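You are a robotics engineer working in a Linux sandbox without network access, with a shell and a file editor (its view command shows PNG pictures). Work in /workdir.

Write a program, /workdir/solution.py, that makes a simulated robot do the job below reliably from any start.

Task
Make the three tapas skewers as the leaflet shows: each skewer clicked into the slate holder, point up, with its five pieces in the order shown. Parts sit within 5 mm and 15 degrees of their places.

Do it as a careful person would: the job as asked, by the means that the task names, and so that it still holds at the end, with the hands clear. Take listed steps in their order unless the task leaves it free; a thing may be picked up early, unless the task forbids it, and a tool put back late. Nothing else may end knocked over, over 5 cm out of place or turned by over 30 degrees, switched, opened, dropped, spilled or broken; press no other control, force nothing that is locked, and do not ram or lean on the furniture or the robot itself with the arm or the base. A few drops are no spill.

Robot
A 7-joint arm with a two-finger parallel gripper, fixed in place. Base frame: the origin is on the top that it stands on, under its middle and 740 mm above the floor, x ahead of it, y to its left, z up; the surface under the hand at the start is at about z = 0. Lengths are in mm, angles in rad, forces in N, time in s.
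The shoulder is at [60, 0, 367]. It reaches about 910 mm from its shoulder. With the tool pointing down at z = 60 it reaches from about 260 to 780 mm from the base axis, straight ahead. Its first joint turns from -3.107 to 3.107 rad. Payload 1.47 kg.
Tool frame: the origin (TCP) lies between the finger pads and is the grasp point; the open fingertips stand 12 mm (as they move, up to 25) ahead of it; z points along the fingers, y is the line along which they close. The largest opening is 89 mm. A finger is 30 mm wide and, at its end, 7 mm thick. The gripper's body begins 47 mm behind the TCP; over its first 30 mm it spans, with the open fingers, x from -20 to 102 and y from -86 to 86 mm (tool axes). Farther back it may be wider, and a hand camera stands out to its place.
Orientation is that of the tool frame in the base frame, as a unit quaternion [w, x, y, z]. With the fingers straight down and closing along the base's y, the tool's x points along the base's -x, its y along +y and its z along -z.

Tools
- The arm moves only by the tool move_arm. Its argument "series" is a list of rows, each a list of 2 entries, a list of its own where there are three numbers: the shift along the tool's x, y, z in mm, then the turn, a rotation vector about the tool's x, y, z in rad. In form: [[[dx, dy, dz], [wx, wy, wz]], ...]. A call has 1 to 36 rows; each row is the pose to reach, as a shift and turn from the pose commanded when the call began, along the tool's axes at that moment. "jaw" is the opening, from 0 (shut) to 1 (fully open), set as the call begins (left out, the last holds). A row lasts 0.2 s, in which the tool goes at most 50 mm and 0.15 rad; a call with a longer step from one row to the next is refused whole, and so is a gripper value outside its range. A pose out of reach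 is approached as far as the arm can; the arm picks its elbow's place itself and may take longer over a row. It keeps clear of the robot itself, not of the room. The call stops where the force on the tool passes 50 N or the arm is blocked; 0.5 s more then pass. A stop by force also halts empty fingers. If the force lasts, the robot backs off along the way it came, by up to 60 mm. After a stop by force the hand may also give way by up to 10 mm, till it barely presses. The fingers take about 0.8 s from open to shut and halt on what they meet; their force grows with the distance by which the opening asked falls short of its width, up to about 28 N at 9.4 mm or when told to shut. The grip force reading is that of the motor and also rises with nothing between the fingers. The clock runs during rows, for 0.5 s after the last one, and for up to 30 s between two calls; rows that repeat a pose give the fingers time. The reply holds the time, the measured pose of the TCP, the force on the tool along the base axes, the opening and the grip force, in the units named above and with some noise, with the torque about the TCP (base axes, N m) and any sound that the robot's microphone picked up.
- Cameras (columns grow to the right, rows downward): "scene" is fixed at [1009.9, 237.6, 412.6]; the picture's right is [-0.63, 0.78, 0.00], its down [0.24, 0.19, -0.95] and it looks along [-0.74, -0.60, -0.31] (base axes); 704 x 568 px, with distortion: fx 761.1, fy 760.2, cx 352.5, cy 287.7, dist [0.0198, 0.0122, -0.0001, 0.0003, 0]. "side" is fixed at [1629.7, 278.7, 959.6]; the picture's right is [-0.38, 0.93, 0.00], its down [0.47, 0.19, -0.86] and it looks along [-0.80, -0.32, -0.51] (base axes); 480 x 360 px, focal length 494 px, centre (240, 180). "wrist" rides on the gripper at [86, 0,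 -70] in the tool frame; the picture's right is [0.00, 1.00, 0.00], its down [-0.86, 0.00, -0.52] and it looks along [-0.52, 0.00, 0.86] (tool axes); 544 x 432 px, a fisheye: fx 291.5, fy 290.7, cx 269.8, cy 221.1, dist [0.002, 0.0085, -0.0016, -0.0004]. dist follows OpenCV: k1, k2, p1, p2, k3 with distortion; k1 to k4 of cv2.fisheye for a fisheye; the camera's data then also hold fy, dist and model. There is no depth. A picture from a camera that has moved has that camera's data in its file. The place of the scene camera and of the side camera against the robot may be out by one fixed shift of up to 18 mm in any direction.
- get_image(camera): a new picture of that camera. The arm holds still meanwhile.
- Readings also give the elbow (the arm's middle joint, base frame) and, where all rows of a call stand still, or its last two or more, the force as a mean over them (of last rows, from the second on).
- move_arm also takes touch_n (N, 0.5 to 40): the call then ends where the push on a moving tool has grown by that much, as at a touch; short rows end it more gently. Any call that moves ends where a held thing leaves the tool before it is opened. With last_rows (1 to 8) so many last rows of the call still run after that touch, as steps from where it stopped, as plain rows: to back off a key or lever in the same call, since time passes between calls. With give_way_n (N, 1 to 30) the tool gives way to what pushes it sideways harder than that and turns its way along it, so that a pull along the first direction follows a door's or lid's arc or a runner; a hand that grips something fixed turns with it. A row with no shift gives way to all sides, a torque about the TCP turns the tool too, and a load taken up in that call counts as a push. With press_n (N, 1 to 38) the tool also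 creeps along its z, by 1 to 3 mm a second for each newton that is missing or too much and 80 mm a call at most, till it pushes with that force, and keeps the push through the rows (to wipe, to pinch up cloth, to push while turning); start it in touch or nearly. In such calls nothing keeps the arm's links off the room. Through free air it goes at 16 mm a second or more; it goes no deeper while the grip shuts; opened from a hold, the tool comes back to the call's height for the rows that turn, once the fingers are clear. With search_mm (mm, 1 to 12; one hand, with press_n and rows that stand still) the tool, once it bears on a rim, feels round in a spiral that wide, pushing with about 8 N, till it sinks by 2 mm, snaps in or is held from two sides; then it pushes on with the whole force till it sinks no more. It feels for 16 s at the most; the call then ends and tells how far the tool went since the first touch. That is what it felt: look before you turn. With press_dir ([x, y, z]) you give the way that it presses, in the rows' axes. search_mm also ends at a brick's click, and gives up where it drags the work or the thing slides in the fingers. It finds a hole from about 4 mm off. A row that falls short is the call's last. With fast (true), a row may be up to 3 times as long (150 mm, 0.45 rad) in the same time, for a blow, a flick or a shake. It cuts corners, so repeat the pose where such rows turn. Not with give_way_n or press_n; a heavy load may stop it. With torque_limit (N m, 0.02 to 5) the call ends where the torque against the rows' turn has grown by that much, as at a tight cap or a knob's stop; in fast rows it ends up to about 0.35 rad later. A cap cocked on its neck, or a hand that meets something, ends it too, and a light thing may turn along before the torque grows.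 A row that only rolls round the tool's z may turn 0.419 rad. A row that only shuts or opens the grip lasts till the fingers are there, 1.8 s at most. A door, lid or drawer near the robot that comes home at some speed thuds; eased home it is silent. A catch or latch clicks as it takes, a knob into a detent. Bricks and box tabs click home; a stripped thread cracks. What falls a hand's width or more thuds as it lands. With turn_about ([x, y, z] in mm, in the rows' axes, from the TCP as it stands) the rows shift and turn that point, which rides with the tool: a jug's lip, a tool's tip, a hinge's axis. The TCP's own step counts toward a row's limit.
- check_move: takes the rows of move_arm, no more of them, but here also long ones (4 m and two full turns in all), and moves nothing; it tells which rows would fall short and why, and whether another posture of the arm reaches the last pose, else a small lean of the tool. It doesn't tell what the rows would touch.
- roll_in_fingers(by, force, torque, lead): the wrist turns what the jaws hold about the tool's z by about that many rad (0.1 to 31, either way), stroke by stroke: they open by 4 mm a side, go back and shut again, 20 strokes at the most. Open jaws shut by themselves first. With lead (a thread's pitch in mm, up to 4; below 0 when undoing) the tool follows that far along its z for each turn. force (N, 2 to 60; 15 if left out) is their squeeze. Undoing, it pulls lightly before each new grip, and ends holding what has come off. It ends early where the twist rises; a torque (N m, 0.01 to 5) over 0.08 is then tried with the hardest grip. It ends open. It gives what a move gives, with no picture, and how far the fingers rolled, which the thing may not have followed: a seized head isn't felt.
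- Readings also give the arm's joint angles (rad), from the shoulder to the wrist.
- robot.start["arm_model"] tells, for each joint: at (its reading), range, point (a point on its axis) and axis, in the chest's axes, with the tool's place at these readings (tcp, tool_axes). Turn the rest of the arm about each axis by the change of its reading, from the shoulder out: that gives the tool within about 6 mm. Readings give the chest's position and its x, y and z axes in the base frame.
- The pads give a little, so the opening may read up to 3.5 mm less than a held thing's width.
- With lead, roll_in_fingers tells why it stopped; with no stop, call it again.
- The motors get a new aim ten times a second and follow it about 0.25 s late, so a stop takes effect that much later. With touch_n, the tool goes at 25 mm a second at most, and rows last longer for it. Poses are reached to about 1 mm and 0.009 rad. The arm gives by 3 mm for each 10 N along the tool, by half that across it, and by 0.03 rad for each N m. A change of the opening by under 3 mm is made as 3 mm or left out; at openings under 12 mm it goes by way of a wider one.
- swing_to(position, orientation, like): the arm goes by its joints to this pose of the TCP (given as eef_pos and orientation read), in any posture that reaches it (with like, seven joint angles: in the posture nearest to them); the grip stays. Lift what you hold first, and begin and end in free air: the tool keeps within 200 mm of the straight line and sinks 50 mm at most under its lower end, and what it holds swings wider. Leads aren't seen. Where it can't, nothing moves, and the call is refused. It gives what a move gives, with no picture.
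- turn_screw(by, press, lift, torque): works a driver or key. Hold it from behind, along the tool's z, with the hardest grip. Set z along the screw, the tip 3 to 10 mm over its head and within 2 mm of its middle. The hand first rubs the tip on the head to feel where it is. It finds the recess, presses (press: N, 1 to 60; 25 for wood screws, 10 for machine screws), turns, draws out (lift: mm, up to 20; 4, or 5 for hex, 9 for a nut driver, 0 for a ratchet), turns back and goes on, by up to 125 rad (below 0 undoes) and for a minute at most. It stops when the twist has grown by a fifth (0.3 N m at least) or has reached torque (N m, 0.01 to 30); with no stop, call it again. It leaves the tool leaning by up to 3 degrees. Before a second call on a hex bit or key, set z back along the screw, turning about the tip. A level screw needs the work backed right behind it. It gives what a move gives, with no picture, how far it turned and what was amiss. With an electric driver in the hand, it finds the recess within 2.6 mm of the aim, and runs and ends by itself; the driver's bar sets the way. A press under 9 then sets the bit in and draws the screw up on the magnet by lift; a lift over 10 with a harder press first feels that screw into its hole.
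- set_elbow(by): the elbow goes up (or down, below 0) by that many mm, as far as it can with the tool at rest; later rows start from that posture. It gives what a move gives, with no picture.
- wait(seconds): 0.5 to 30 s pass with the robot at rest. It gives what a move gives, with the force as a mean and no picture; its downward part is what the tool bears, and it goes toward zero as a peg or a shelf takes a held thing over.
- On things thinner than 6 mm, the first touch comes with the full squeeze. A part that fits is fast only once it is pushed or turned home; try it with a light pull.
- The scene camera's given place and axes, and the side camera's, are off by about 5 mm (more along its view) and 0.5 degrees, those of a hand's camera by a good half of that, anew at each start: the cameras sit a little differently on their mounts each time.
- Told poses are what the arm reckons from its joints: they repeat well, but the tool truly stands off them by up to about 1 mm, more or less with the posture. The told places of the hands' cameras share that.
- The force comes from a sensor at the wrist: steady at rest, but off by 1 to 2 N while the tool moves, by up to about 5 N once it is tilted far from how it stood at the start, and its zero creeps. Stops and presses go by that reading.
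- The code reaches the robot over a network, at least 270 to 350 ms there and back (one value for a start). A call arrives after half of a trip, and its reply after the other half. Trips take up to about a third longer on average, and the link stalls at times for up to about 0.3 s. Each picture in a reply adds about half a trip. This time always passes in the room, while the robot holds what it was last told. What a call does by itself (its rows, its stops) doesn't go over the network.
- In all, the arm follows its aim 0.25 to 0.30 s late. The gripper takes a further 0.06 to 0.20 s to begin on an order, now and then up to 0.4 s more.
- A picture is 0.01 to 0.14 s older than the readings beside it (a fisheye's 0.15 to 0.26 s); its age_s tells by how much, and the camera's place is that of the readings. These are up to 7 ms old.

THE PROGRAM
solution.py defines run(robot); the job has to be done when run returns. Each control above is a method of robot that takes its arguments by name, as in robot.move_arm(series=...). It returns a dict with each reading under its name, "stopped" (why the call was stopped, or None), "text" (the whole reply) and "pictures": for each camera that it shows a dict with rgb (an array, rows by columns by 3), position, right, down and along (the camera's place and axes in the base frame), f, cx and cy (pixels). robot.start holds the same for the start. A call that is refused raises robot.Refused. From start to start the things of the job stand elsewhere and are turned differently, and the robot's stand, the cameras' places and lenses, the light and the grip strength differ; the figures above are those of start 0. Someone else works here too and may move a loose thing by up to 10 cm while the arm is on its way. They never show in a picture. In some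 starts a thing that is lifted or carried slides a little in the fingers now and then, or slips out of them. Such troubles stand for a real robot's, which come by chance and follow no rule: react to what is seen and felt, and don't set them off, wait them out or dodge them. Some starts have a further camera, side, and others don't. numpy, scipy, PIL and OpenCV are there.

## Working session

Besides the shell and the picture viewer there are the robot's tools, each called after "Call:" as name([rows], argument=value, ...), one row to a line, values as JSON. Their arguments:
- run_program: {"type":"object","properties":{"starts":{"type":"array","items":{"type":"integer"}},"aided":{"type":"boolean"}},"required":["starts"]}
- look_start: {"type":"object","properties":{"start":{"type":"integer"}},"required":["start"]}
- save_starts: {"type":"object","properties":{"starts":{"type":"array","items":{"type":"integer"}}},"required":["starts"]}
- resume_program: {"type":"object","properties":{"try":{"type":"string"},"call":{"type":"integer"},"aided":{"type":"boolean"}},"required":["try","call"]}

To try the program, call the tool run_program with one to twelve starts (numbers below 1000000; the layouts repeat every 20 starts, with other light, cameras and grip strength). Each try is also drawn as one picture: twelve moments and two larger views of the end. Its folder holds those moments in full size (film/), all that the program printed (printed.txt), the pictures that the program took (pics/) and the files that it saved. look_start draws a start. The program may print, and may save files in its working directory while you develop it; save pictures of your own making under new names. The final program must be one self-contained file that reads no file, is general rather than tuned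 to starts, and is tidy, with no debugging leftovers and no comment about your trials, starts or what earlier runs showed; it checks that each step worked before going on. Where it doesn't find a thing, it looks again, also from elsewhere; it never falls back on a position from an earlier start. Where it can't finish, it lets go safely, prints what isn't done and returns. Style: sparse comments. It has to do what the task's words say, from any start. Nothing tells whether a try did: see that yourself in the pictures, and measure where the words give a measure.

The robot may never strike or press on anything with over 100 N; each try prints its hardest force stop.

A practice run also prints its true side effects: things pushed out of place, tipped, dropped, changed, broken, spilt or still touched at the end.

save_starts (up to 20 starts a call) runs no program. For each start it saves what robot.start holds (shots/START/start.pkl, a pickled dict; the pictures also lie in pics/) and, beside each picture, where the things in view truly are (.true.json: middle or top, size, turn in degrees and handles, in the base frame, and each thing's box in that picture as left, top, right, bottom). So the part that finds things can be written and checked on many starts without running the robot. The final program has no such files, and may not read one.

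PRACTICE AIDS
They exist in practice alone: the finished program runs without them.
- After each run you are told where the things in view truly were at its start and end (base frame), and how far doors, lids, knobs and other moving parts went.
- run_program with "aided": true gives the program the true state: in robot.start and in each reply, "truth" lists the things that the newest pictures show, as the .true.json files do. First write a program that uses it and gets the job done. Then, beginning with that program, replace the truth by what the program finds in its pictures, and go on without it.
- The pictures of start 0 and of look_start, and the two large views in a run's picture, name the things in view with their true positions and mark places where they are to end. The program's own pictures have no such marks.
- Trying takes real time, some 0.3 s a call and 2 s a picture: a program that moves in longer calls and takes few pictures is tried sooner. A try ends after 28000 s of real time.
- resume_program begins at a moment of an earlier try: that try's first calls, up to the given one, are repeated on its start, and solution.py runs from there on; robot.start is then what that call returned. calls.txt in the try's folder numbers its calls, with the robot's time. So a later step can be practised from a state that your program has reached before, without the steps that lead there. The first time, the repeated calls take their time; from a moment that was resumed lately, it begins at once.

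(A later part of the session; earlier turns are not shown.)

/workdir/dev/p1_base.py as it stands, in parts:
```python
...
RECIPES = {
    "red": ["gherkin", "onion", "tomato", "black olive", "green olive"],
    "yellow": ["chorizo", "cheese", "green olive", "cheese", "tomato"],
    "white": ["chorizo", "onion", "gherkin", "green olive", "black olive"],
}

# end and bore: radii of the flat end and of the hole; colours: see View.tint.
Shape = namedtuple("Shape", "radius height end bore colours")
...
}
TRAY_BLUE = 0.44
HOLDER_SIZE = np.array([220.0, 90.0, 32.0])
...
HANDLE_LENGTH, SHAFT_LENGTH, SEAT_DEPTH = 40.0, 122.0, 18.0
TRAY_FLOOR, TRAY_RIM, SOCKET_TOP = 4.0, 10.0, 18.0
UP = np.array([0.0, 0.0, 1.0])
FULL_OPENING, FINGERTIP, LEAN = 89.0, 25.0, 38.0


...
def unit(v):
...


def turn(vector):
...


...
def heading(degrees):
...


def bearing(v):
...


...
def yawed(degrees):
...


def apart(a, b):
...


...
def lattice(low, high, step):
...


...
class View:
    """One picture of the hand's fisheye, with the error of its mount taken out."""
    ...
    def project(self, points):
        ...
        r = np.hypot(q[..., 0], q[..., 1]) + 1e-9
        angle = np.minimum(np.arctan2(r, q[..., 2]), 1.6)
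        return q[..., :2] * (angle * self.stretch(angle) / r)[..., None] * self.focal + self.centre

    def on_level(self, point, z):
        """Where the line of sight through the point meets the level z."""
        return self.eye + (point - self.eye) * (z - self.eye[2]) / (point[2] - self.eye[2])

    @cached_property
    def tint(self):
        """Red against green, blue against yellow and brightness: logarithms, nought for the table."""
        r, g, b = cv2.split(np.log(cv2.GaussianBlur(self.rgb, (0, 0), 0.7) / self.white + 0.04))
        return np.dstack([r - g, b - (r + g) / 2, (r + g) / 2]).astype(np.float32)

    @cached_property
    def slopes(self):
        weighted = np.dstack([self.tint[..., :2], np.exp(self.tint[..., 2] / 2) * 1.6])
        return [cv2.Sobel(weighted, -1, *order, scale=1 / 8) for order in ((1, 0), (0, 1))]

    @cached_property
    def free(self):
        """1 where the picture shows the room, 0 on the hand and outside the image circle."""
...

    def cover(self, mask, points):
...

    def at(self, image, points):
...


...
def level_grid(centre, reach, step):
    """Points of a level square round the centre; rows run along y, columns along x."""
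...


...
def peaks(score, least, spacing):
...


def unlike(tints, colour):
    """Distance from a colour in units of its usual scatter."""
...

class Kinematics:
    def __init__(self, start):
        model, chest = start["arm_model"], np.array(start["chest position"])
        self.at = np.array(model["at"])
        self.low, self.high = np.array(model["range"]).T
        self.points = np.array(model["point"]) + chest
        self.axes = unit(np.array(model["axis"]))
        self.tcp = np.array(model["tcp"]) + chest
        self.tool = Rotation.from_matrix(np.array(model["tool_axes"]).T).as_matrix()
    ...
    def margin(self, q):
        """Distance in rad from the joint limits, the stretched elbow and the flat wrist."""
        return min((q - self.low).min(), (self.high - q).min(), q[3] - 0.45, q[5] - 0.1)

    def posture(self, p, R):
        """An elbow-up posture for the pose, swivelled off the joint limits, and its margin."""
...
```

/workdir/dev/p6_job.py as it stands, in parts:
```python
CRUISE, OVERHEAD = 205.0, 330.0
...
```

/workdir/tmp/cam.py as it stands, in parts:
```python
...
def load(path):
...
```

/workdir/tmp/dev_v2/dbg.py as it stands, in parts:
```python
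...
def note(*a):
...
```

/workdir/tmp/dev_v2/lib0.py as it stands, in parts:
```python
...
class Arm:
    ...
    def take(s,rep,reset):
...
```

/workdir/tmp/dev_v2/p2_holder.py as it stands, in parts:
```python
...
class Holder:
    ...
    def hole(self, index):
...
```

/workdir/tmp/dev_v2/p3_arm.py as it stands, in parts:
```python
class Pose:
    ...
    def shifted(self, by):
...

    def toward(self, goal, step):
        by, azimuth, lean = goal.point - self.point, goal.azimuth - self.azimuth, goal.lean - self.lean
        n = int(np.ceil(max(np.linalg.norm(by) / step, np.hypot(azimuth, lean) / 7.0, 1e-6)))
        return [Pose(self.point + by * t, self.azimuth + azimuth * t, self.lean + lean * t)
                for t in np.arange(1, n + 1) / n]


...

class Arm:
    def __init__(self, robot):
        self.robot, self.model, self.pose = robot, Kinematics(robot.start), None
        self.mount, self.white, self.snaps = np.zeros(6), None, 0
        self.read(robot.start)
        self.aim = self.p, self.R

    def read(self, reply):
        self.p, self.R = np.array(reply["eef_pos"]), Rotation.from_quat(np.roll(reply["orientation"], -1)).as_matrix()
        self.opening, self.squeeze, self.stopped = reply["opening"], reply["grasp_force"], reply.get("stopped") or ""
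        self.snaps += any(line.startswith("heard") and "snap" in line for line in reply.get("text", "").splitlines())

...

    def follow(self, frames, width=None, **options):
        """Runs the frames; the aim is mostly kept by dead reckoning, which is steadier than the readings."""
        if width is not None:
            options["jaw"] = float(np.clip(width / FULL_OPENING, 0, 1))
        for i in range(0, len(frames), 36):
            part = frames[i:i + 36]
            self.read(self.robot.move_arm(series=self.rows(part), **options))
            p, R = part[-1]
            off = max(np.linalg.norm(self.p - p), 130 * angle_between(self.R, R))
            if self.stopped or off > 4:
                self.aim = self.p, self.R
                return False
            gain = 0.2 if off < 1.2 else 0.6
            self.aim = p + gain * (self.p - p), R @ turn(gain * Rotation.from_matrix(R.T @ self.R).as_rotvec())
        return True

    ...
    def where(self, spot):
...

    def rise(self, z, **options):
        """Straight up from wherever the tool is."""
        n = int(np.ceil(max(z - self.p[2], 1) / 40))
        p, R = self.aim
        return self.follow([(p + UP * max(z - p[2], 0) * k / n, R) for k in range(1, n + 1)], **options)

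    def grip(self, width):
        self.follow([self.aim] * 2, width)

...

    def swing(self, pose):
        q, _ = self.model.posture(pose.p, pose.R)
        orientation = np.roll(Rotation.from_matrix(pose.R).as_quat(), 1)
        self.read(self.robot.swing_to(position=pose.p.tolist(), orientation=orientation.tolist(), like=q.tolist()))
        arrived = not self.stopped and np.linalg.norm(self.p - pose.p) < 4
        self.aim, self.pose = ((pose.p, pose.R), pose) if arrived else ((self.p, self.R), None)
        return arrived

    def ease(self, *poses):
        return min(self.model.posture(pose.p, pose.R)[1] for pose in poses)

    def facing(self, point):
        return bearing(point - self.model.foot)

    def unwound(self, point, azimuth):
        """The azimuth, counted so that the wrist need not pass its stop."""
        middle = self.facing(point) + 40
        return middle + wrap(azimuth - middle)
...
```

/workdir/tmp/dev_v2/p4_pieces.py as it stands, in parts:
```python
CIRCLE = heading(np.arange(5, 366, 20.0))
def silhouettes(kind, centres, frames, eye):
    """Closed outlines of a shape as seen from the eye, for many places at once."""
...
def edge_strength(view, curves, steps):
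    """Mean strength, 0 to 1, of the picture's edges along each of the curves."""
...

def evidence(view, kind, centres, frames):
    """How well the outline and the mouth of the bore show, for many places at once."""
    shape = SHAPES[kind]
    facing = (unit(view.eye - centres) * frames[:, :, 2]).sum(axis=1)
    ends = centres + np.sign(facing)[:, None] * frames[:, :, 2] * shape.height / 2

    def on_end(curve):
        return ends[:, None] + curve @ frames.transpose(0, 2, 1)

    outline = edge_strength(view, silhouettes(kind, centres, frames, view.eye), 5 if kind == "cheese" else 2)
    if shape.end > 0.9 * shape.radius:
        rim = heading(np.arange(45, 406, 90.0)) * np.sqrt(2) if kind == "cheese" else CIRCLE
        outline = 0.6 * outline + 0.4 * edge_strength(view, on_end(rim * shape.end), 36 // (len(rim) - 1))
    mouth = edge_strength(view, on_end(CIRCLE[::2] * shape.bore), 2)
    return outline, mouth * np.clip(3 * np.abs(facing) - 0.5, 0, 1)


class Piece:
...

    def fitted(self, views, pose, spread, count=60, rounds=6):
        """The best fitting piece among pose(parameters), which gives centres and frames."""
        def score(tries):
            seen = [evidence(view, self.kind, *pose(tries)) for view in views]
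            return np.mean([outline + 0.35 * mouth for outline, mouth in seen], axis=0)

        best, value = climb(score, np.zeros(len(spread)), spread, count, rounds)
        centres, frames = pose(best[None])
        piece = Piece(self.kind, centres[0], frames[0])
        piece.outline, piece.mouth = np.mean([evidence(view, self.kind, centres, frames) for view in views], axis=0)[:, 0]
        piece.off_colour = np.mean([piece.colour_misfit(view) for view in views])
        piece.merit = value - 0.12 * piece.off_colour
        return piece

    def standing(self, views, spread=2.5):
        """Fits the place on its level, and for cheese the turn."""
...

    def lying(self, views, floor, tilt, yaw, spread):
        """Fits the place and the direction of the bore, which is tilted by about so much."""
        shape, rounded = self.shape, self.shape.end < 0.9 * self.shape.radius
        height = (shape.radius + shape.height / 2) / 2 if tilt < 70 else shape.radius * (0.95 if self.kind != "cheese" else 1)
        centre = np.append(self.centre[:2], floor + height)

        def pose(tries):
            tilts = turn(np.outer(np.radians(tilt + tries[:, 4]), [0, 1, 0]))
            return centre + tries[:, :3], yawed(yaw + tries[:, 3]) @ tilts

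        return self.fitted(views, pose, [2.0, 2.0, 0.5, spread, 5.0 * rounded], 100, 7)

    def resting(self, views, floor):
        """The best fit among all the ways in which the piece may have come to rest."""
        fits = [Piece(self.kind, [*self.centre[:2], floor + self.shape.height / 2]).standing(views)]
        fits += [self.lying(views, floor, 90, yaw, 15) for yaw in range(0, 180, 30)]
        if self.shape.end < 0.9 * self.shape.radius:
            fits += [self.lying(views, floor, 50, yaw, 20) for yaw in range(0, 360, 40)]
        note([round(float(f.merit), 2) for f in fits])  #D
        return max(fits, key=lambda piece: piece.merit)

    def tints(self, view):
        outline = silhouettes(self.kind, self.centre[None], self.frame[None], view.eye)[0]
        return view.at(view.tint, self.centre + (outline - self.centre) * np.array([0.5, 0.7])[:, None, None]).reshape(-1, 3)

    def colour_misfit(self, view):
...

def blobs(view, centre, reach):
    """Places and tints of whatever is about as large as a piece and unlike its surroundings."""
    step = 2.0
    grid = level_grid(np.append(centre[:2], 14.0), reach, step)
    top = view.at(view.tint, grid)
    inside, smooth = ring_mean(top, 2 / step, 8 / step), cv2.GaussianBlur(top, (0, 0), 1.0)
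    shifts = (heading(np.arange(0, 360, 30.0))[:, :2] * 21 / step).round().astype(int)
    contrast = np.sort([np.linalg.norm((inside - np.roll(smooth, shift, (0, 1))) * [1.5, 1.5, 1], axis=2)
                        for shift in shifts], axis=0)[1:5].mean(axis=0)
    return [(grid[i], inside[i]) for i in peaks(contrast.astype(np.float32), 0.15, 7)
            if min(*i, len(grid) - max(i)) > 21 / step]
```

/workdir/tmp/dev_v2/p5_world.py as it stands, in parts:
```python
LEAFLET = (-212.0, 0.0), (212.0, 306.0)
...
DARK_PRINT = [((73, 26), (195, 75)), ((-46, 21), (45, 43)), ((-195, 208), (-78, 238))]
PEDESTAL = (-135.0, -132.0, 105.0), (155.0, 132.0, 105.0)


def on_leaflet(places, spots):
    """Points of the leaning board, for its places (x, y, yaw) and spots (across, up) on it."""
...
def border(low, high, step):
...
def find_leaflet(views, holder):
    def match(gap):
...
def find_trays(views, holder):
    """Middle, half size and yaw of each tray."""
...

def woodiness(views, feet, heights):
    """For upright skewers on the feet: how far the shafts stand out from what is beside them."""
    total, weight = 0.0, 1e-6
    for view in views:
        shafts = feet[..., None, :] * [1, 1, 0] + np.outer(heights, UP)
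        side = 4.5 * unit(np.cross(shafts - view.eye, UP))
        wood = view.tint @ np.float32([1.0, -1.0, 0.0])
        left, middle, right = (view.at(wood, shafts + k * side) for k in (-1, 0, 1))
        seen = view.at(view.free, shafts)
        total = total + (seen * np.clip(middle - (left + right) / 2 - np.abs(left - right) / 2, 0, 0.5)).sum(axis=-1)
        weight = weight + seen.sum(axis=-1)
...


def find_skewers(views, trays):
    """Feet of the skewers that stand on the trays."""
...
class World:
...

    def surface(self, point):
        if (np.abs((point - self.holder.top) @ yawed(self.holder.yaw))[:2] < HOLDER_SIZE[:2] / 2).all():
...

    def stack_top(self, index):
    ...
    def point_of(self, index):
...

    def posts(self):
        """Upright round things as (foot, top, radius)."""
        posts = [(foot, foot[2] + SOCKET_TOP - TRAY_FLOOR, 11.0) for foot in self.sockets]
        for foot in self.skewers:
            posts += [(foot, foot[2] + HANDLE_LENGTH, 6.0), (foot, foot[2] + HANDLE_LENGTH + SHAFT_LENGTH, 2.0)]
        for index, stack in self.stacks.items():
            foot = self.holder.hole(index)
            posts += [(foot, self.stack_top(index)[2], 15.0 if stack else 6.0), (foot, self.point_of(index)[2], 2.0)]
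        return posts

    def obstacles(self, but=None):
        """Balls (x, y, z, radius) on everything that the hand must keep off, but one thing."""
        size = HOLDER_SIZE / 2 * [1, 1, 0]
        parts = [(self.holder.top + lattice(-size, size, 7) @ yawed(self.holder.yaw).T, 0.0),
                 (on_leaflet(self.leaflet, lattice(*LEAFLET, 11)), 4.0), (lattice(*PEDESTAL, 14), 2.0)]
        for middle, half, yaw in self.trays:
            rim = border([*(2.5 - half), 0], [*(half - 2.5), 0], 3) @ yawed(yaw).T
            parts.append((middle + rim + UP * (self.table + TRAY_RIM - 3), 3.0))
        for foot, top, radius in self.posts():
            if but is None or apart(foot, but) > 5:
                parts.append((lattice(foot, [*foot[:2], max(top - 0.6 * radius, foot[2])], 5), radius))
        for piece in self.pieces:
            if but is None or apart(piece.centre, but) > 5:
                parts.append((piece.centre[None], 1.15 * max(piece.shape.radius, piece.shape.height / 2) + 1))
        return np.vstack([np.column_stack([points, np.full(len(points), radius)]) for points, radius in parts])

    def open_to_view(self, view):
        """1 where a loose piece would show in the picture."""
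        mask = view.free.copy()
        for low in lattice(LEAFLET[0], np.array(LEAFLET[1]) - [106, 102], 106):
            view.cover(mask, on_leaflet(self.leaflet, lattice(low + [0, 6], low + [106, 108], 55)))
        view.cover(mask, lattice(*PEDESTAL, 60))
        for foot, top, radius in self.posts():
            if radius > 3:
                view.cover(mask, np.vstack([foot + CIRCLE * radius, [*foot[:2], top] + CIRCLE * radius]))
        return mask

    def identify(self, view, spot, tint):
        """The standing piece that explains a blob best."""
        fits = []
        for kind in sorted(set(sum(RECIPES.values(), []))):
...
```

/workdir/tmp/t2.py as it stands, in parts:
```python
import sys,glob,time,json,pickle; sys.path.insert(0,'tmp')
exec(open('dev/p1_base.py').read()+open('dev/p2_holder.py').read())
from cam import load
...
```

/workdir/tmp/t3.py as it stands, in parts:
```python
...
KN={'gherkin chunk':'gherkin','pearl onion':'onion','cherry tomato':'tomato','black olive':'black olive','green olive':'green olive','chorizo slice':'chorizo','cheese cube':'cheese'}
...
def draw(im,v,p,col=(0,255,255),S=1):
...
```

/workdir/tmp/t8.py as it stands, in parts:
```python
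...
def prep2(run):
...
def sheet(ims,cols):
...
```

```bash
cd /workdir && for s in 5 1 2 4 6 8; do echo == $s; grep -A1 -E "^## (hover|skewer)" runs/021_start$s/log.txt | grep -oE " q \[[^]]*\]" | sed 's/ q //' | awk '{gsub(/[\[\]]/,""); printf "%s,%s,%s | ", $1,$2,$3} END{print ""}'; done; grep -E " q \[" runs/021_start6/log.txt | sed -n '255,325p' | awk 'NR%3==0' | sed -E 's/.* p (\[[^]]*\]).* q (\[[^]]*\]).*/\1 \2/'; python - <<'E'
import pickle
d=pickle.load(open('/workdir/shots/6/start.pkl','rb')); print(d['arm_model']['range'])
E
```

```text
== 5
-1.1,0.3,0.2 | -1.3,0.2,0.2 | -1.4,0.2,0.3 | -1.4,0.2,0.1 | -1.6,0.2,0.3 | -1.4,0.4,0.4 | 1.,-0.5,-2. | 0.7,-0.4,-1.9 | 1.2,-0.7,-2. | 0.9,-0.6,-1.9 | 0.,-0.7,-1.3 | 1.1,-0.8,-1.8 | 0.9,-0.7,-1.8 | 0.6,-0.6,-1.8 | 0.1,0.2,-1.3 | -0.2,0.4,-1. | -0.5,0.2,-0.8 | 
== 1
-0.9,0.3,-0.1 | -1.3,0.2,0.2 | -1.4,0.2,0.1 | -1.3,0.3,0.3 | 0.9,-0.5,-1.9 | -0.4,-0.4,-0.9 | -1.6,0.4,0.6 | -1.7,0.3,0.6 | -1.6,-0.1,0.1 | -1.3,0.4,0.4 | 0.9,-0.6,-1.9 | 0.7,-0.5,-1.9 | -0.2,0.1,-1. | -0.4,0.3,-0.7 | -0.5,0.2,-0.8 | 
== 2
-1.2,0.3,0.2 | -1.3,0.2,0.2 | -1.7,0.2,0.5 | -1.5,0.4,0.6 | 1.,-0.5,-2. | 0.7,-0.4,-1.9 | 1.2,-0.7,-2. | 0.9,-0.5,-1.9 | 0.7,-0.4,-1.9 | 1.2,-0.6,-2. | 0.9,-0.6,-1.9 | 0.7,-0.5,-1.8 | 1.1,-0.7,-2. | 0.9,-0.6,-1.9 | 0.7,-0.5,-1.9 | 
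== 4
-1.1,0.3,0.1 | -1.3,0.2,0.2 | -1.4,0.2,0.1 | -1.3,0.4,0.3 | 1.,-0.5,-2. | 0.7,-0.4,-1.9 | 1.2,-0.7,-2. | 0.9,-0.5,-1.9 | 0.7,-0.5,-1.9 | 1.2,-0.7,-2. | 1.,-0.5,-1.9 | 0.7,-0.4,-1.9 | -0.4,-0.3,-0.7 | 1.2,-0.3,-2.3 | 1.1,-0.2,-2.3 | 
== 6
-1.5,0.4,0.5 | -1.6,0.3,0.5 | -1.6,0.3,0.5 | -1.7,0.2,0.4 | -1.6,0.2,0.3 | -1.4,0.4,0.4 | 0.9,-0.6,-1.9 | 0.7,-0.5,-1.9 | 1.2,-0.7,-2. | 0.9,-0.6,-1.9 | 0.7,-0.5,-1.9 | 1.2,-0.7,-2. | 0.9,-0.6,-1.9 | 0.7,-0.5,-1.8 | -0.6,0.4,-0.5 | -0.6,0.4,-0.4 | -3.,1.1,2.4 | 
== 8
-1.1,0.3,0.1 | -1.3,0.2,0.2 | -1.4,0.2,0.1 | -1.3,0.3,0.3 | 0.9,-0.5,-1.9 | 0.7,-0.5,-1.9 | 1.2,-0.7,-2. | 0.9,-0.6,-1.9 | -0.3,-0.3,-1.1 | -0.8,0.3,-0.2 | 0.9,-0.6,-1.9 | 0.7,-0.5,-1.9 | -0.5,-0.2,-0.6 | -1.1,0.2,0. | -1.2,0.2,0. | 
[30.7, -310.7, 310.4] [-1.2 -0.3 -0.5  2.4  0.1  1.3 -2.4]
[330.8, -260.2, 261.0] [-0.9 -0.3 -0.   2.6  0.5  0.7 -1.4]
[266.4, -190.6, 76.6] [-1.9 -1.5  1.9  2.6  1.1  1.1  1.4]
[265.4, -191.6, 32.3] [-1.9 -1.5  2.1  2.5  1.3  1.   1.4]
[269.2, -189.3, 76.6] [-1.9 -1.5  1.9  2.6  1.1  1.1  1.4]
[268.8, -188.9, 31.9] [-1.9 -1.5  2.1  2.5  1.2  1.   1.4]
[268.9, -188.9, 31.8] [-1.9 -1.5  2.1  2.5  1.2  1.   1.4]
[268.9, -188.9, 31.7] [-1.9 -1.5  2.1  2.5  1.2  1.   1.4]
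[287.5, -214.7, 264.1] [-3.   1.1  2.4  3.  -1.4  1.1  1.6]
[[-3.05433, 3.05433], [-2.02458, 2.05949], [-3.05433, 3.05433], [-0.05236, 3.15905], [-3.05433, 3.05433], [-1.65806, 3.10669], [-3.05433, 3.05433]]
```

```bash
cd /workdir && python - <<'E'
import re,glob,collections,numpy as np
R=collections.defaultdict(list)
for f in glob.glob('runs/02[1]_*/log.txt')+glob.glob('runs/019_start0/log.txt'):
    tag=''
    for l in open(f):
        if l.startswith('## '): tag=l[3:].strip()
        m=re.match(r'(seen|in hand|on skewer|handle) .*\[([-\d., ]+)\]$',l.strip())
        if m:
            w=tag.split(); R[(m[1],w[0],' '.join(x for x in w[1:] if not x.isdigit()))].append([float(x) for x in m[2].split(',')][-3:])
np.set_printoptions(precision=2,suppress=True,linewidth=200)
for k in sorted(R):
    a=np.array(R[k]); a=a[a[:,0]>0.2] if len(a)>4 else a
    print(k,len(a),'outline',np.sort(a[:,0])[:2],'mouth',np.sort(a[:,1])[:4],round(np.median(a[:,1]),2),'col',np.sort(a[:,2])[-2:])
E
grep -n "" runs/021_start1/log.txt | sed -n '343,358p' | sed -E 's/ q \[[^]]*\]//' | cut -c1-150; python - <<'E'
import pickle
for run,name in (('021_start1','pearl onion'),('021_start2','chorizo slice'),('020_start3','x'),('020_start9','x')):
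    M=pickle.load(open(f'/workdir/runs/{run}/meta.pkl','rb')); last=None
    for i,m in enumerate(M):
        s=[(t['centre'],t['tilt']) for t in m['truth'] if t['name']==name and t['centre'][2]<40]
        if m['tag'].startswith(('again','survey (0, -40')) and name!='x': print(run,i,m['tag'],s)
    if name=='x': print(run,{t['name'] for m in M for t in m['truth']})
E
```

```text
('handle', 'seated', '') 21 outline [0.49 0.49] mouth [0.03 0.05 0.05 0.05] 0.08 col [1.28 1.31]
('handle', 'skewer', '') 21 outline [0.56 0.56] mouth [0.04 0.05 0.05 0.06] 0.08 col [1.34 1.45]
('in hand', 'between', 'chorizo') 2 outline [0.62 0.62] mouth [0.39 0.4 ] 0.4 col [1.15 2.09]
('in hand', 'hover', 'black olive') 13 outline [0.4  0.42] mouth [0.23 0.26 0.26 0.28] 0.3 col [2.41 2.74]
('in hand', 'hover', 'cheese') 14 outline [0.41 0.42] mouth [0.25 0.28 0.31 0.32] 0.33 col [2.83 2.95]
('in hand', 'hover', 'chorizo') 15 outline [0.63 0.64] mouth [0.53 0.54 0.55 0.57] 0.59 col [3.05 3.09]
('in hand', 'hover', 'gherkin') 14 outline [0.44 0.46] mouth [0.32 0.32 0.34 0.34] 0.36 col [2.49 2.62]
('in hand', 'hover', 'green olive') 22 outline [0.4  0.44] mouth [0.16 0.18 0.44 0.45] 0.5 col [2.61 2.89]
('in hand', 'hover', 'onion') 14 outline [0.29 0.3 ] mouth [0.2  0.21 0.21 0.23] 0.25 col [2.4  2.57]
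('in hand', 'hover', 'tomato') 13 outline [0.6  0.61] mouth [0.48 0.5  0.51 0.52] 0.54 col [2.58 2.65]
('on skewer', 'check', 'black olive') 13 outline [0.41 0.41] mouth [0.39 0.41 0.41 0.43] 0.43 col [2.   2.01]
('on skewer', 'check', 'cheese') 14 outline [0.61 0.62] mouth [0.35 0.37 0.41 0.42] 0.46 col [0.74 0.77]
('on skewer', 'check', 'chorizo') 14 outline [0.6 0.6] mouth [0.36 0.37 0.37 0.37] 0.38 col [0.98 1.1 ]
('on skewer', 'check', 'gherkin') 14 outline [0.56 0.56] mouth [0.4  0.42 0.42 0.43] 0.46 col [0.6  0.64]
('on skewer', 'check', 'green olive') 20 outline [0.49 0.5 ] mouth [0.33 0.36 0.36 0.38] 0.42 col [1.47 1.52]
('on skewer', 'check', 'onion') 14 outline [0.52 0.53] mouth [0.49 0.51 0.51 0.51] 0.52 col [0.82 0.96]
('on skewer', 'check', 'tomato') 13 outline [0.65 0.67] mouth [0.37 0.4  0.4  0.44] 0.48 col [1.14 1.19]
('seen', 'between', 'black olive') 13 outline [0.31 0.31] mouth [0.35 0.35 0.36 0.37] 0.38 col [1.39 1.41]
('seen', 'between', 'cheese') 15 outline [0.6 0.6] mouth [0.47 0.47 0.49 0.5 ] 0.51 col [2.91 3.08]
('seen', 'between', 'chorizo') 18 outline [0.66 0.66] mouth [0.36 0.39 0.4  0.42] 0.43 col [1.42 1.45]
('seen', 'between', 'gherkin') 14 outline [0.39 0.42] mouth [0.28 0.29 0.3  0.3 ] 0.32 col [2.23 2.59]
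('seen', 'between', 'green olive') 23 outline [0.34 0.38] mouth [0.07 0.08 0.09 0.41] 0.5 col [2.98 3.02]
('seen', 'between', 'onion') 14 outline [0.49 0.51] mouth [0.33 0.34 0.38 0.38] 0.4 col [0.56 2.78]
('seen', 'between', 'tomato') 13 outline [0.66 0.67] mouth [0.58 0.59 0.59 0.62] 0.63 col [1.95 2.21]
('seen', 'look', 'black olive') 13 outline [0.48 0.5 ] mouth [0.31 0.32 0.33 0.34] 0.36 col [1.02 1.05]
('seen', 'look', 'cheese') 15 outline [0.64 0.65] mouth [0.59 0.6  0.6  0.6 ] 0.62 col [0.72 0.78]
('seen', 'look', 'chorizo') 18 outline [0.69 0.7 ] mouth [0.43 0.44 0.44 0.45] 0.48 col [1.56 1.57]
('seen', 'look', 'gherkin') 14 outline [0.44 0.45] mouth [0.48 0.49 0.49 0.5 ] 0.51 col [0.93 1.19]
('seen', 'look', 'green olive') 23 outline [0.43 0.44] mouth [0.16 0.16 0.18 0.46] 0.52 col [1.61 1.67]
('seen', 'look', 'onion') 14 outline [0.51 0.51] mouth [0.45 0.45 0.46 0.46] 0.47 col [0.71 0.87]
('seen', 'look', 'tomato') 13 outline [0.69 0.74] mouth [0.62 0.63 0.64 0.64] 0.65 col [1.2  1.29]
343:152 move_ 2 {'jaw': 0.26} t 301.6 p [71.3, -184.2, 36.1] F [-0.3, -0.3, 0.2] o 22.3 0.1  ['mean force: [-0.17, -0.14, 0.13]']
344:153 move_ 2 {'jaw': 0.2} t 303.1 p [71.3, -184.2, 36.1] F [-0.2, -0.2, 0.2] o 20.0 7.4  ['mean force: [-0.15, -0.15, 0.17]']
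345:154 move_ 2 {'jaw': 0.2} t 304.5 p [71.3, -184.2, 36.1] F [-0.2, -0.2, 0.1] o 20.0 8.0  ['mean force: [-0.19, -0.14, 0.19]']
346:## hover cheese 1
347:155 move_ 13  t 308.1 p [275.6, -285.1, 230.7] F [-0.3, -0.1, 0.3] o 20.0 7.2  
348:156 pic 37 wrist
349:drift [[-0.4, -0.2, 0.0], [-0.5, -0.3, 0.0], [-0.5, -0.3, 0.0]]
350:in hand [ 0.7 -0.1  0. ] [0.24, 0.45, 0.33, 2.78]
351:157 move_ 2  t 310.0 p [273.8, -283.2, 226.2] F [-0.3, 0.1, 0.1] o 20.0 7.6  
352:158 move_ 27 {'touch_n': 2.5} t 316.2 p [274.3, -284.7, 100.1] F [-0.3, -0.2, 0.2] o 20.0 7.9  
353:down [-0.5 -1.   1.9]
354:159 move_ 2 {'jaw': 0.36} t 318.0 p [274.2, -284.7, 100.1] F [-0.2, -0.4, 0.2] o 31.5 0.0  ['mean force: [-0.27, -0.19, 0.26]']
355:160 move_ 4  t 319.6 p [274.6, -283.9, 218.4] F [-0.1, 0.0, -0.2] o 31.5 0.1  
356:## check cheese 1
357:161 pic 38 wrist
358:on skewer [-0.8 -0.4  0. ] 0 [0.74, 0.67, 0.46, 0.72]
021_start1 1 survey (0, -40) [([471.0, -172.0, 14.0], 0), ([539.0, -172.0, 14.0], 0)]
021_start1 30 again onion [([518.0, -242.0, 14.0], 0), ([539.0, -172.0, 14.0], 0)]
021_start1 40 survey (0, -40) [([518.0, -242.0, 14.0], 0)]
021_start2 3 survey (0, -40) [([77.0, -245.0, 10.0], 0), ([9.0, -245.0, 10.0], 0)]
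021_start2 29 again chorizo [([-34.0, -195.0, 10.0], 0)]
021_start2 32 survey (0, -40) [([-34.0, -195.0, 10.0], 0)]
020_start3 {'black olive', 'pearl onion', 'gherkin chunk', 'slate skewer holder', 'chorizo slice', 'green olive', 'cheese cube', 'cherry tomato'}
020_start9 {'black olive', 'pearl onion', 'gherkin chunk', 'slate skewer holder', 'chorizo slice', 'green olive', 'cheese cube', 'cherry tomato'}
```

```bash
cd /workdir && python - <<'E'
import re
p='dev/p1_base.py'; s=open(p).read()
a=s.index('# end and bore'); b=s.index('TRAY_BLUE')
s=s[:a]+'''# end, bore: radii of the flat end and of the hole; bite: how far the jaws close under the width;
# mouth: least edge strength of the hole on a standing piece; colours: see View.tint.
Shape = namedtuple("Shape", "radius height end bore bite mouth colours")
SHAPES = {
    "green olive": Shape(11.0, 26.0, 5.5, 3.8, 3.6, 0.38, [(-0.11, -0.66, -0.52)]),
    "black olive": Shape(10.0, 22.0, 5.0, 3.8, 3.4, 0.26, [(-0.09, 0.22, -1.7), (-0.1, 0.25, -1.1)]),
    "onion": Shape(11.8, 20.0, 6.3, 3.8, 3.5, 0.35, [(-0.01, 0.03, 0.05)]),
    "tomato": Shape(13.1, 24.0, 5.5, 4.0, 4.8, 0.48, [(1.2, -0.72, -0.65)]),
    "chorizo": Shape(15.0, 12.0, 14.8, 3.4, 2.0, 0.3, [(0.72, -0.45, -0.75)]),
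    "gherkin": Shape(12.0, 16.0, 11.8, 3.4, 3.6, 0.36, [(-0.04, -0.41, -0.1), (-0.4, -0.3, -1.2)]),
    "cheese": Shape(10.0, 16.0, 9.9, 2.8, 2.2, 0.42, [(0.06, -0.25, 0.05)]),
    "skewer": Shape(6.0, 40.0, 5.9, 1.6, 12.0, 0.0, [(0.27, -0.45, -0.3)]),
}
FOODS = [kind for kind in SHAPES if kind != "skewer"]
'''+s[b:]
s=s.replace('''    @cached_property
    def slopes(self):''','''    @cached_property
    def wood(self):
        return self.tint[..., 0] - self.tint[..., 1]

    @cached_property
    def slopes(self):''')
s=s.replace('''        """Distance in rad from the joint limits, the stretched elbow and the flat wrist."""
        return min((q - self.low).min(), (self.high - q).min(), q[3] - 0.45, q[5] - 0.1)''','''        """Distance in rad from the joint limits, the stretched or folded elbow and the flat wrist."""
        return min((q - self.low).min(), (self.high - q).min(), q[3] - 0.45, 2.95 - q[3], q[5] - 0.1)''')
s=s.replace("FULL_OPENING, FINGERTIP, LEAN = 89.0, 25.0, 38.0","FULL_OPENING, FINGERTIP, LEAN = 89.0, 25.0, 38.0\nCRUISE, OVERHEAD = 205.0, 330.0")
open(p,'w').write(s)

p='dev/p3_arm.py'; s=open(p).read()
s=s.replace('''    def toward(self, goal, step):''','''    def holding(self, spot, point):
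        """Shifted so that a spot of the tool lies at the point."""
        return self.shifted(point - self.p - self.R @ spot)

    def toward(self, goal, step):''')
s=s.replace("self.mount, self.white, self.snaps = np.zeros(6), None, 0","self.mount, self.white, self.snapped = np.zeros(6), None, False")
s=s.replace("self.snaps += any(","self.snapped |= any(")
a=s.index('    def follow('); b=s.index('        for i in range(0, len(frames), 36):')
s=s[:a]+'''    def follow(self, frames, width=None, **options):
        """Runs the frames; the aim is mostly kept by dead reckoning, which is steadier than the readings."""
        if width is not None:
            options["jaw"] = float(np.clip(width / FULL_OPENING, 0, 1))
        frames = [frame for start, end in zip([self.aim] + frames, frames) for frame in between(start, end)]
'''+s[b:]
s=s.replace('''class Arm:''','''def between(start, end):
    """Frames from one frame to another, in steps that a row can take."""
    shift, twist = end[0] - start[0], Rotation.from_matrix(start[1].T @ end[1]).as_rotvec()
    n = int(max(np.linalg.norm(shift) / 45, np.linalg.norm(twist) / 0.14)) + 1
    return [(start[0] + shift * t, start[1] @ turn(twist * t)) for t in np.arange(1, n + 1) / n]


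class Arm:''')
a=s.index('    def rise('); b=s.index('    def grip(')
s=s[:a]+'''    def rise(self, z):
        """Straight up from wherever the tool is."""
        p, R = self.aim
        self.follow([(p + UP * max(z - p[2], 0), R)])

'''+s[b:]
a=s.index('    def swing('); b=s.index('    def ease(')
s=s[:a]+'''    def swing(self, pose):
        """Up, then by the joints; where that is refused, once more from a roomier place."""
        self.pose, (q, _) = None, self.model.posture(pose.p, pose.R)
        goal = {"position": pose.p.tolist(), "orientation": np.roll(Rotation.from_matrix(pose.R).as_quat(), 1).tolist()}
        self.rise(OVERHEAD + FINGERTIP)
        if self.stopped:
            return False
        try:
            self.read(self.robot.swing_to(like=q.tolist(), **goal))
        except self.robot.Refused:
            self.follow([(self.model.foot + 460 * heading(self.facing(self.p)) + UP * (OVERHEAD + 60), self.aim[1])])
            self.read(self.robot.swing_to(**goal))
        arrived = not self.stopped and np.linalg.norm(self.p - pose.p) < 4
        self.aim, self.pose = ((pose.p, pose.R), pose) if arrived else ((self.p, self.R), None)
        return arrived

'''+s[b:]
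open(p,'w').write(s)

p='dev/p4_pieces.py'; s=open(p).read()
a=s.index('def evidence('); b=s.index('    def fitted(')
s=s[:a]+'''def woodiness(view, shafts, axes):
    """How far shafts through the points stand out from what is beside them."""
    side = 4.5 * unit(np.cross(shafts - view.eye, axes))
    left, middle, right = (view.at(view.wood, shafts + k * side) for k in (-1, 0, 1))
    return view.at(view.free, shafts) * np.clip(middle - np.maximum(left, right), 0, 0.5)


def evidence(view, kind, centres, frames):
    """How well the outline and the bore's mouth, or a fallen skewer's shaft, show; for many places at once."""
    shape, axes = SHAPES[kind], frames[:, :, 2]
    facing = (unit(view.eye - centres) * axes).sum(axis=1)
    ends = centres + np.sign(facing)[:, None] * axes * shape.height / 2

    def on_end(curve):
        return ends[:, None] + curve @ frames.transpose(0, 2, 1)

    outline = edge_strength(view, silhouettes(kind, centres, frames, view.eye), 5 if kind == "cheese" else 2)
    if shape.end > 0.9 * shape.radius:
        rim = heading(np.arange(45, 406, 90.0)) * np.sqrt(2) if kind == "cheese" else CIRCLE
        outline = 0.6 * outline + 0.4 * edge_strength(view, on_end(rim * shape.end), 36 // (len(rim) - 1))
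    if kind == "skewer":
        shafts = centres[:, None] + axes[:, None] * (shape.height / 2 + SHAFT_LENGTH * np.linspace(0.05, 0.85, 14))[:, None]
        return outline, 3 * woodiness(view, shafts, axes[:, None]).mean(axis=1) * (1 - np.abs(axes[:, 2]))
    mouth = edge_strength(view, on_end(CIRCLE[::2] * shape.bore), 2)
    return outline, mouth * np.clip(3 * np.abs(facing) - 0.5, 0, 1)


class Piece:
    """A piece, or a skewer's handle, by its middle and its axes; the third runs along the bore or to the point."""

    def __init__(self, kind, centre, frame=np.eye(3)):
        self.kind, self.shape, self.centre, self.frame = kind, SHAPES[kind], np.array(centre, float), frame
        self.rounded = self.shape.end < 0.9 * self.shape.radius
        self.outline = self.mouth = self.off_colour = self.merit = 0.0
        self.examined = False

    @property
    def upright(self):
        return abs(self.frame[2, 2]) > 0.97

    @property
    def foot(self):
        return self.centre - UP * self.extent(UP)

    def extent(self, direction):
        """Half the size along a direction."""
        x, y, z = np.abs(direction @ self.frame)
        across = self.shape.radius * (x + y if self.kind == "cheese" else np.hypot(x, y))
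        along = z * self.shape.height / 2
        return np.hypot(across, along) if self.rounded else across + along

    def balls(self):
        """Balls (x, y, z, radius) that cover it."""
        radius, half = self.shape.radius, self.shape.height / 2
        if self.kind != "skewer":
            return np.array([[*self.centre, 1.15 * max(radius, half) + 1]])
        along = np.arange(3 - half, half + SHAFT_LENGTH, 4.0)
        return np.column_stack([self.centre + np.outer(along, self.frame[:, 2]), np.where(along < half, radius, 2.0)])

'''+s[b:]
a=s.index('    def lying('); b=s.index('    def tints(')
s=s[:a]+'''    def lying(self, views, floor, tilt, yaw, spread):
        """Fits the place and the direction of the axis, which is tilted by about so much."""
        shape, skewer = self.shape, self.kind == "skewer"
        centre = np.append(self.centre[:2], floor + (0.96 * shape.radius if tilt > 70 else (shape.radius + shape.height / 2) / 2))

        def pose(tries):
            tilts = turn(np.outer(np.radians(tilt + tries[:, 4]), [0, 1, 0]))
            return centre + tries[:, :3], yawed(yaw + tries[:, 3]) @ tilts

        spreads = [4.0, 4.0, 2.0, spread, 4.0] if skewer else [2.0, 2.0, 0.5, spread, 5.0 * self.rounded]
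        return self.fitted(views, pose, spreads, 100, 7 + 5 * skewer)

    def resting(self, views, floor):
        """The best fit among all the ways in which it may have come to rest."""
        if self.kind == "skewer":
            fits = [self.lying(views, floor, 90, yaw, 8) for yaw in range(0, 360, 15)]
        else:
            fits = [Piece(self.kind, [*self.centre[:2], floor + self.shape.height / 2]).standing(views)]
            fits += [self.lying(views, floor, 90, yaw, 15) for yaw in range(0, 180, 30)]
            fits += [self.lying(views, floor, 50, yaw, 20) for yaw in range(0, 360, 40) if self.rounded]
        return max(fits, key=lambda piece: piece.merit)

'''+s[b:]
s=s.replace('''def blobs(view, centre, reach):
    """Places and tints of whatever is about as large as a piece and unlike its surroundings."""
    step = 2.0
    grid = level_grid(np.append(centre[:2], 14.0), reach, step)''','''def blobs(view, least):
    """Places and tints of whatever is about as large as a piece and unlike its surroundings."""
    step = 2.0
    grid = level_grid(np.append(view.eye[:2], 14.0), 0.9 * view.eye[2] + 20, step)''')
s=s.replace("peaks(contrast.astype(np.float32), 0.15, 7)","peaks(contrast.astype(np.float32), least, 7)")
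open(p,'w').write(s)

p='dev/p5_world.py'; s=open(p).read()
a=s.index('def woodiness('); b=s.index('    def surface(')
s=s[:a]+'''def find_skewers(views, holder):
    """Places of upright skewers, the plainest first."""
    heights = TRAY_FLOOR + HANDLE_LENGTH + np.linspace(14, 0.8 * SHAFT_LENGTH, 8)

    def score(feet):
        shafts = feet[..., None, :] + np.outer(heights, UP)
        seen = sum(view.at(view.free, shafts).sum(axis=-1) for view in views)
        return sum(woodiness(view, shafts, UP).sum(axis=-1) for view in views) / (seen + len(heights) / 2)

    found = []
    for x in (-330, 0, 330):
        grid = level_grid(holder.place(x, -20) * [1, 1, 0], 190, 2.0)
        for i in peaks(score(grid).astype(np.float32), 0.06, 12)[:6]:
            near = level_grid(grid[i], 2.5, 0.25).reshape(-1, 3)
            fine = score(near)
            note("skewer?", near[fine.argmax()], round(fine.max(), 2))  #D
            if fine.max() > 0.13 and all(apart(grid[i], other) > 10 for _, other in found):
                found.append((fine.max(), near[fine.argmax()]))
    return [place for _, place in sorted(found, key=lambda pair: -pair[0])]


class World:
    """What stands where: the holder, the leaflet, the trays, the skewers and the pieces."""

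    def __init__(self):
        self.holder = self.table = self.leaflet = None
        self.trays, self.sockets, self.pieces, self.stacks, self.dismissed = [], [], [], {}, []

    def survey(self, views, holder):
        self.holder, self.table = holder, holder.top[2] - HOLDER_SIZE[2]
        self.leaflet, self.trays, self.pieces = find_leaflet(views, holder), find_trays(views, holder), []
        for place in find_skewers(views, holder):
            if self.missing("skewer") and all(apart(place, holder.hole(index)) > 9 for index in self.stacks):
                sunk = min(apart(place, holder.hole(index)) for index in range(len(RECIPES))) < 6
                level = self.surface(place) - sunk * (SEAT_DEPTH - 1.5)
                self.pieces.append(Piece("skewer", place + UP * (level + HANDLE_LENGTH / 2)))
        self.sockets += [skewer.foot for skewer in self.pieces if not self.sockets]
        for view in views:
            self.observe(view)
        for index, stack in self.stacks.items():
            for kind in list(RECIPES.values())[index][len(stack):][:1]:
                if self.missing(kind) and self.bears(views, index, kind):
                    stack.append(kind)
        for kind in SHAPES:
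            if self.missing(kind):
                self.suspect(views, kind)

    def of_kind(self, kind):
        return [piece for piece in self.pieces if piece.kind == kind]

    def missing(self, kind):
        wanted = sum((["skewer"] + recipe).count(kind) for recipe in RECIPES.values())
        placed = sum((["skewer"] + stack).count(kind) for stack in self.stacks.values())
        return max(wanted - placed - len(self.of_kind(kind)), 0)

    def forget(self, piece):
        self.pieces = [other for other in self.pieces if apart(other.centre, piece.centre) > 6]

'''+s[b:]
a=s.index('    def posts(')
s=s[:a]+'''    def posts(self):
        """Upright round things as (foot, top, radius)."""
        posts = [(foot, foot[2] + SOCKET_TOP - TRAY_FLOOR, 11.0) for foot in self.sockets]
        for index, stack in self.stacks.items():
            foot = self.holder.hole(index)
            posts += [(foot, self.stack_top(index)[2], 15.0 if stack else 6.0), (foot, self.point_of(index)[2], 2.0)]
        return posts

    def obstacles(self, but=None):
        """Balls (x, y, z, radius) on everything that the hand must keep off, but one piece."""
        size = HOLDER_SIZE / 2 * [1, 1, 0]
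        parts = [(self.holder.top + lattice(-size, size, 7) @ yawed(self.holder.yaw).T, 0.0),
                 (on_leaflet(self.leaflet, lattice(*LEAFLET, 11)), 4.0), (lattice(*PEDESTAL, 14), 2.0)]
        for middle, half, yaw in self.trays:
            rim = border([*(2.5 - half), 0], [*(half - 2.5), 0], 3) @ yawed(yaw).T
            parts.append((middle + rim + UP * (self.table + TRAY_RIM - 3), 3.0))
        for foot, top, radius in self.posts():
            parts.append((lattice(foot, [*foot[:2], max(top - 0.6 * radius, foot[2])], 5), radius))
        balls = [np.column_stack([points, np.full(len(points), radius)]) for points, radius in parts]
        others = [piece for piece in self.pieces if but is None or apart(piece.centre, but.centre) > 6]
        return np.vstack(balls + [piece.balls() for piece in others])

    def shows(self, view):
        """A test of whether a loose piece at a point would show whole, and from above, in the picture."""
        mask, size = view.free.copy(), HOLDER_SIZE / 2 * [1, 1, 0]
        for low in lattice(LEAFLET[0], np.array(LEAFLET[1]) - [106, 102], 106):
            view.cover(mask, on_leaflet(self.leaflet, lattice(low + [0, 6], low + [106, 108], 55)))
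        view.cover(mask, lattice(*PEDESTAL, 60))
        handles = [(skewer.foot, skewer.foot[2] + HANDLE_LENGTH, 6.0) for skewer in self.of_kind("skewer") if skewer.upright]
        for foot, top, radius in self.posts() + handles:
            if radius > 3:
                view.cover(mask, np.vstack([foot + CIRCLE * radius, [*foot[:2], top] + CIRCLE * radius]))

        def test(point, radius=11):
            steep = view.eye[2] - point[2] > 0.75 * np.linalg.norm(view.eye - point)
            return steep and view.at(mask, point + CIRCLE * radius).min() > 0.99
        return test

    def behind_holder(self, point, eye):
        crossing = point + (eye - point) * (self.holder.top[2] + 3 - point[2]) / (eye[2] - point[2])
        return self.surface(point) < SOCKET_TOP < self.surface(crossing)

    def ground(self, view, spot):
        """The level on which a thing rests that shows at this spot."""
        level = self.surface(view.on_level(spot, self.holder.top[2] + 10))
        return level if level > SOCKET_TOP else self.surface(spot)

    def observe(self, view):
        """Brings the pieces up to date where the picture shows them well."""
        shown, found = self.shows(view), []
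        for spot, tint in blobs(view, 0.15):
            if shown(spot) and apart(spot, self.holder.top) < RANGE:
                level = self.ground(view, spot)
                fits = [Piece(kind, view.on_level(spot, level + SHAPES[kind].height / 2)).standing([view])
                        for kind in FOODS if resembles(tint, kind)]
                found += [piece for piece in fits if piece.merit > 0.42 and piece.outline > 0.33]
        kept = [piece for piece in self.pieces if piece.kind in FOODS
                and (not shown(piece.centre) or piece.colour_misfit(view) < 2.5)]
        self.pieces = self.of_kind("skewer")
        for piece in sorted(found, key=lambda piece: -piece.merit) + kept:
            if all(apart(piece.centre, other.centre) > 15 for other in self.pieces):
                self.pieces.append(piece)

    def suspect(self, views, kind):
        """Takes the likeliest of the unexplained blobs for the missing things of a kind."""
        tests, fits = [(view, self.shows(view)) for view in views], []

        def unexplained(point, others):
            return all(apart(point, other.centre) > 13 for other in others)

        for view, shown in tests:
            for spot, tint in blobs(view, 0.1):
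                if shown(spot, 2) and apart(spot, self.holder.top) < RANGE and resembles(tint, kind):
                    level = self.ground(view, spot)
                    piece = Piece(kind, view.on_level(spot, level + SHAPES[kind].radius))
                    clear = [other for other, test in tests
                             if test(piece.centre, 2) and not self.behind_holder(piece.centre, other.eye)]
                    if clear and unexplained(piece.centre, self.pieces + [fit for fit in fits if fit.merit > 0.3]):
                        clear.sort(key=lambda other: np.linalg.norm(other.eye - piece.centre))
                        fits.append(piece.resting(clear[:3], level))
        for piece in fits:
            piece.merit -= 0.15 * sum(apart(piece.centre, place) < 15 for place in self.dismissed)
        for piece in sorted(fits, key=lambda piece: -piece.merit):
            if piece.merit > 0.0: note("   suspect", piece.kind, piece.centre, piece.frame[:, 2], np.round([piece.merit, piece.outline, piece.mouth, piece.off_colour], 2).tolist())  #D
            if self.missing(kind) and piece.merit > 0.05 and unexplained(piece.centre, self.pieces):
                self.pieces.append(piece)

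    def bears(self, views, index, kind):
        """Whether the pictures show such a piece on top of what the skewer is known to bear."""
        centre = self.stack_top(index) + UP * SHAPES[kind].height / 2
        views = [view for view in views if view.at(view.free, centre + CIRCLE * 5).min() > 0.99]
        if not views:
            return False
        top = Piece(kind, centre, yawed(self.holder.yaw)).standing(views, 1.0)
        note("on skewer", top.centre - centre, round(bearing(top.frame[:, 0])), np.round([top.merit, top.outline, top.mouth, top.off_colour], 2).tolist())  #D
        return top.outline > 0.33 and top.off_colour < 2.6 and apart(top.centre, centre) < 4.5
'''
s=s.replace("mask, size = view.free.copy(), HOLDER_SIZE / 2 * [1, 1, 0]","mask = view.free.copy()")
s=s.replace("PEDESTAL = (-135.0, -132.0, 105.0), (155.0, 132.0, 105.0)","PEDESTAL = (-135.0, -132.0, 105.0), (155.0, 132.0, 105.0)\nRANGE = 520.0")
open(p,'w').write(s)
p='dev/p1_base.py'; s=open(p).read()
s=s.replace('''class Kinematics:''','''def resembles(tint, kind):
    return min(unlike(tint, colour) for colour in SHAPES[kind].colours) < 5


class Kinematics:''')
open(p,'w').write(s)
E
cat > tmp/t9.py <<'E'
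exec(open('tmp/t8.py').read().split("if __name__")[0])
run=sys.argv[1]; tg=sys.argv[2] if len(sys.argv)>2 else 'survey'
V,h=prep2(run); S=[v for v in V if v.tag.startswith('survey')][:7]
w=World(); t0=time.time(); w.survey(S,h); print('first',round(time.time()-t0,1),len(w.pieces),{k:w.missing(k) for k in SHAPES if w.missing(k)})
if tg!='survey':
    S=[v for v in V if v.tag.startswith(tg)][-7:]; t0=time.time(); w.survey(S,h); print(round(time.time()-t0,1),len(w.pieces))
    T={tuple(t['centre']):t for v in S for t in v.truth if t['name'] in KN}
    for p in w.pieces:
        t=min(T.values(),key=lambda t:np.linalg.norm(t['centre']-p.centre)); e=np.linalg.norm(t['centre']-p.centre)
        if e>3 or t['tilt']>5 or KN[t['name']]!=p.kind: print(p.kind,p.centre,p.frame[:,2],round(p.merit,2),'|',t['name'],round(e,1),t['tilt'])
    for t in T.values():
        if min(np.linalg.norm(t['centre']-p.centre) for p in w.pieces)>6: print('MISSED',t['name'],t['centre'],t['tilt'])
    ims=[]
    for v in S[:6]:
        im=np.clip(v.rgb[:,:,::-1]*1.2,0,255).astype(np.uint8).copy()
        for p in w.pieces:
            draw(im,v,p)
            if p.kind=='skewer':
                for q in v.project(p.balls()[10::6,:3]): cv2.circle(im,q.round().astype(int),1,(0,0,255),-1)
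        ims.append(im)
    sheet(ims,3)
E
N=1 python tmp/t9.py 020_start3 again | grep -v leaflet; N=1 python tmp/t9.py 020_start9 again | grep -v leaflet
```

```text
Traceback (most recent call last):
  File "/workdir/tmp/t9.py", line 1, in <module>
    exec(open('tmp/t8.py').read().split("if __name__")[0])
    ~~~~^^^^^^^^^^^^^^^^^^^^^^^^^^^^^^^^^^^^^^^^^^^^^^^^^^
  File "<string>", line 1
    exec(open('tmp/t3.py').read().split("
                                        ^
SyntaxError: unterminated string literal (detected at line 1)
Traceback (most recent call last):
  File "/workdir/tmp/t9.py", line 1, in <module>
    exec(open('tmp/t8.py').read().split("if __name__")[0])
    ~~~~^^^^^^^^^^^^^^^^^^^^^^^^^^^^^^^^^^^^^^^^^^^^^^^^^^
  File "<string>", line 1
    exec(open('tmp/t3.py').read().split("
                                        ^
SyntaxError: unterminated string literal (detected at line 1)
```

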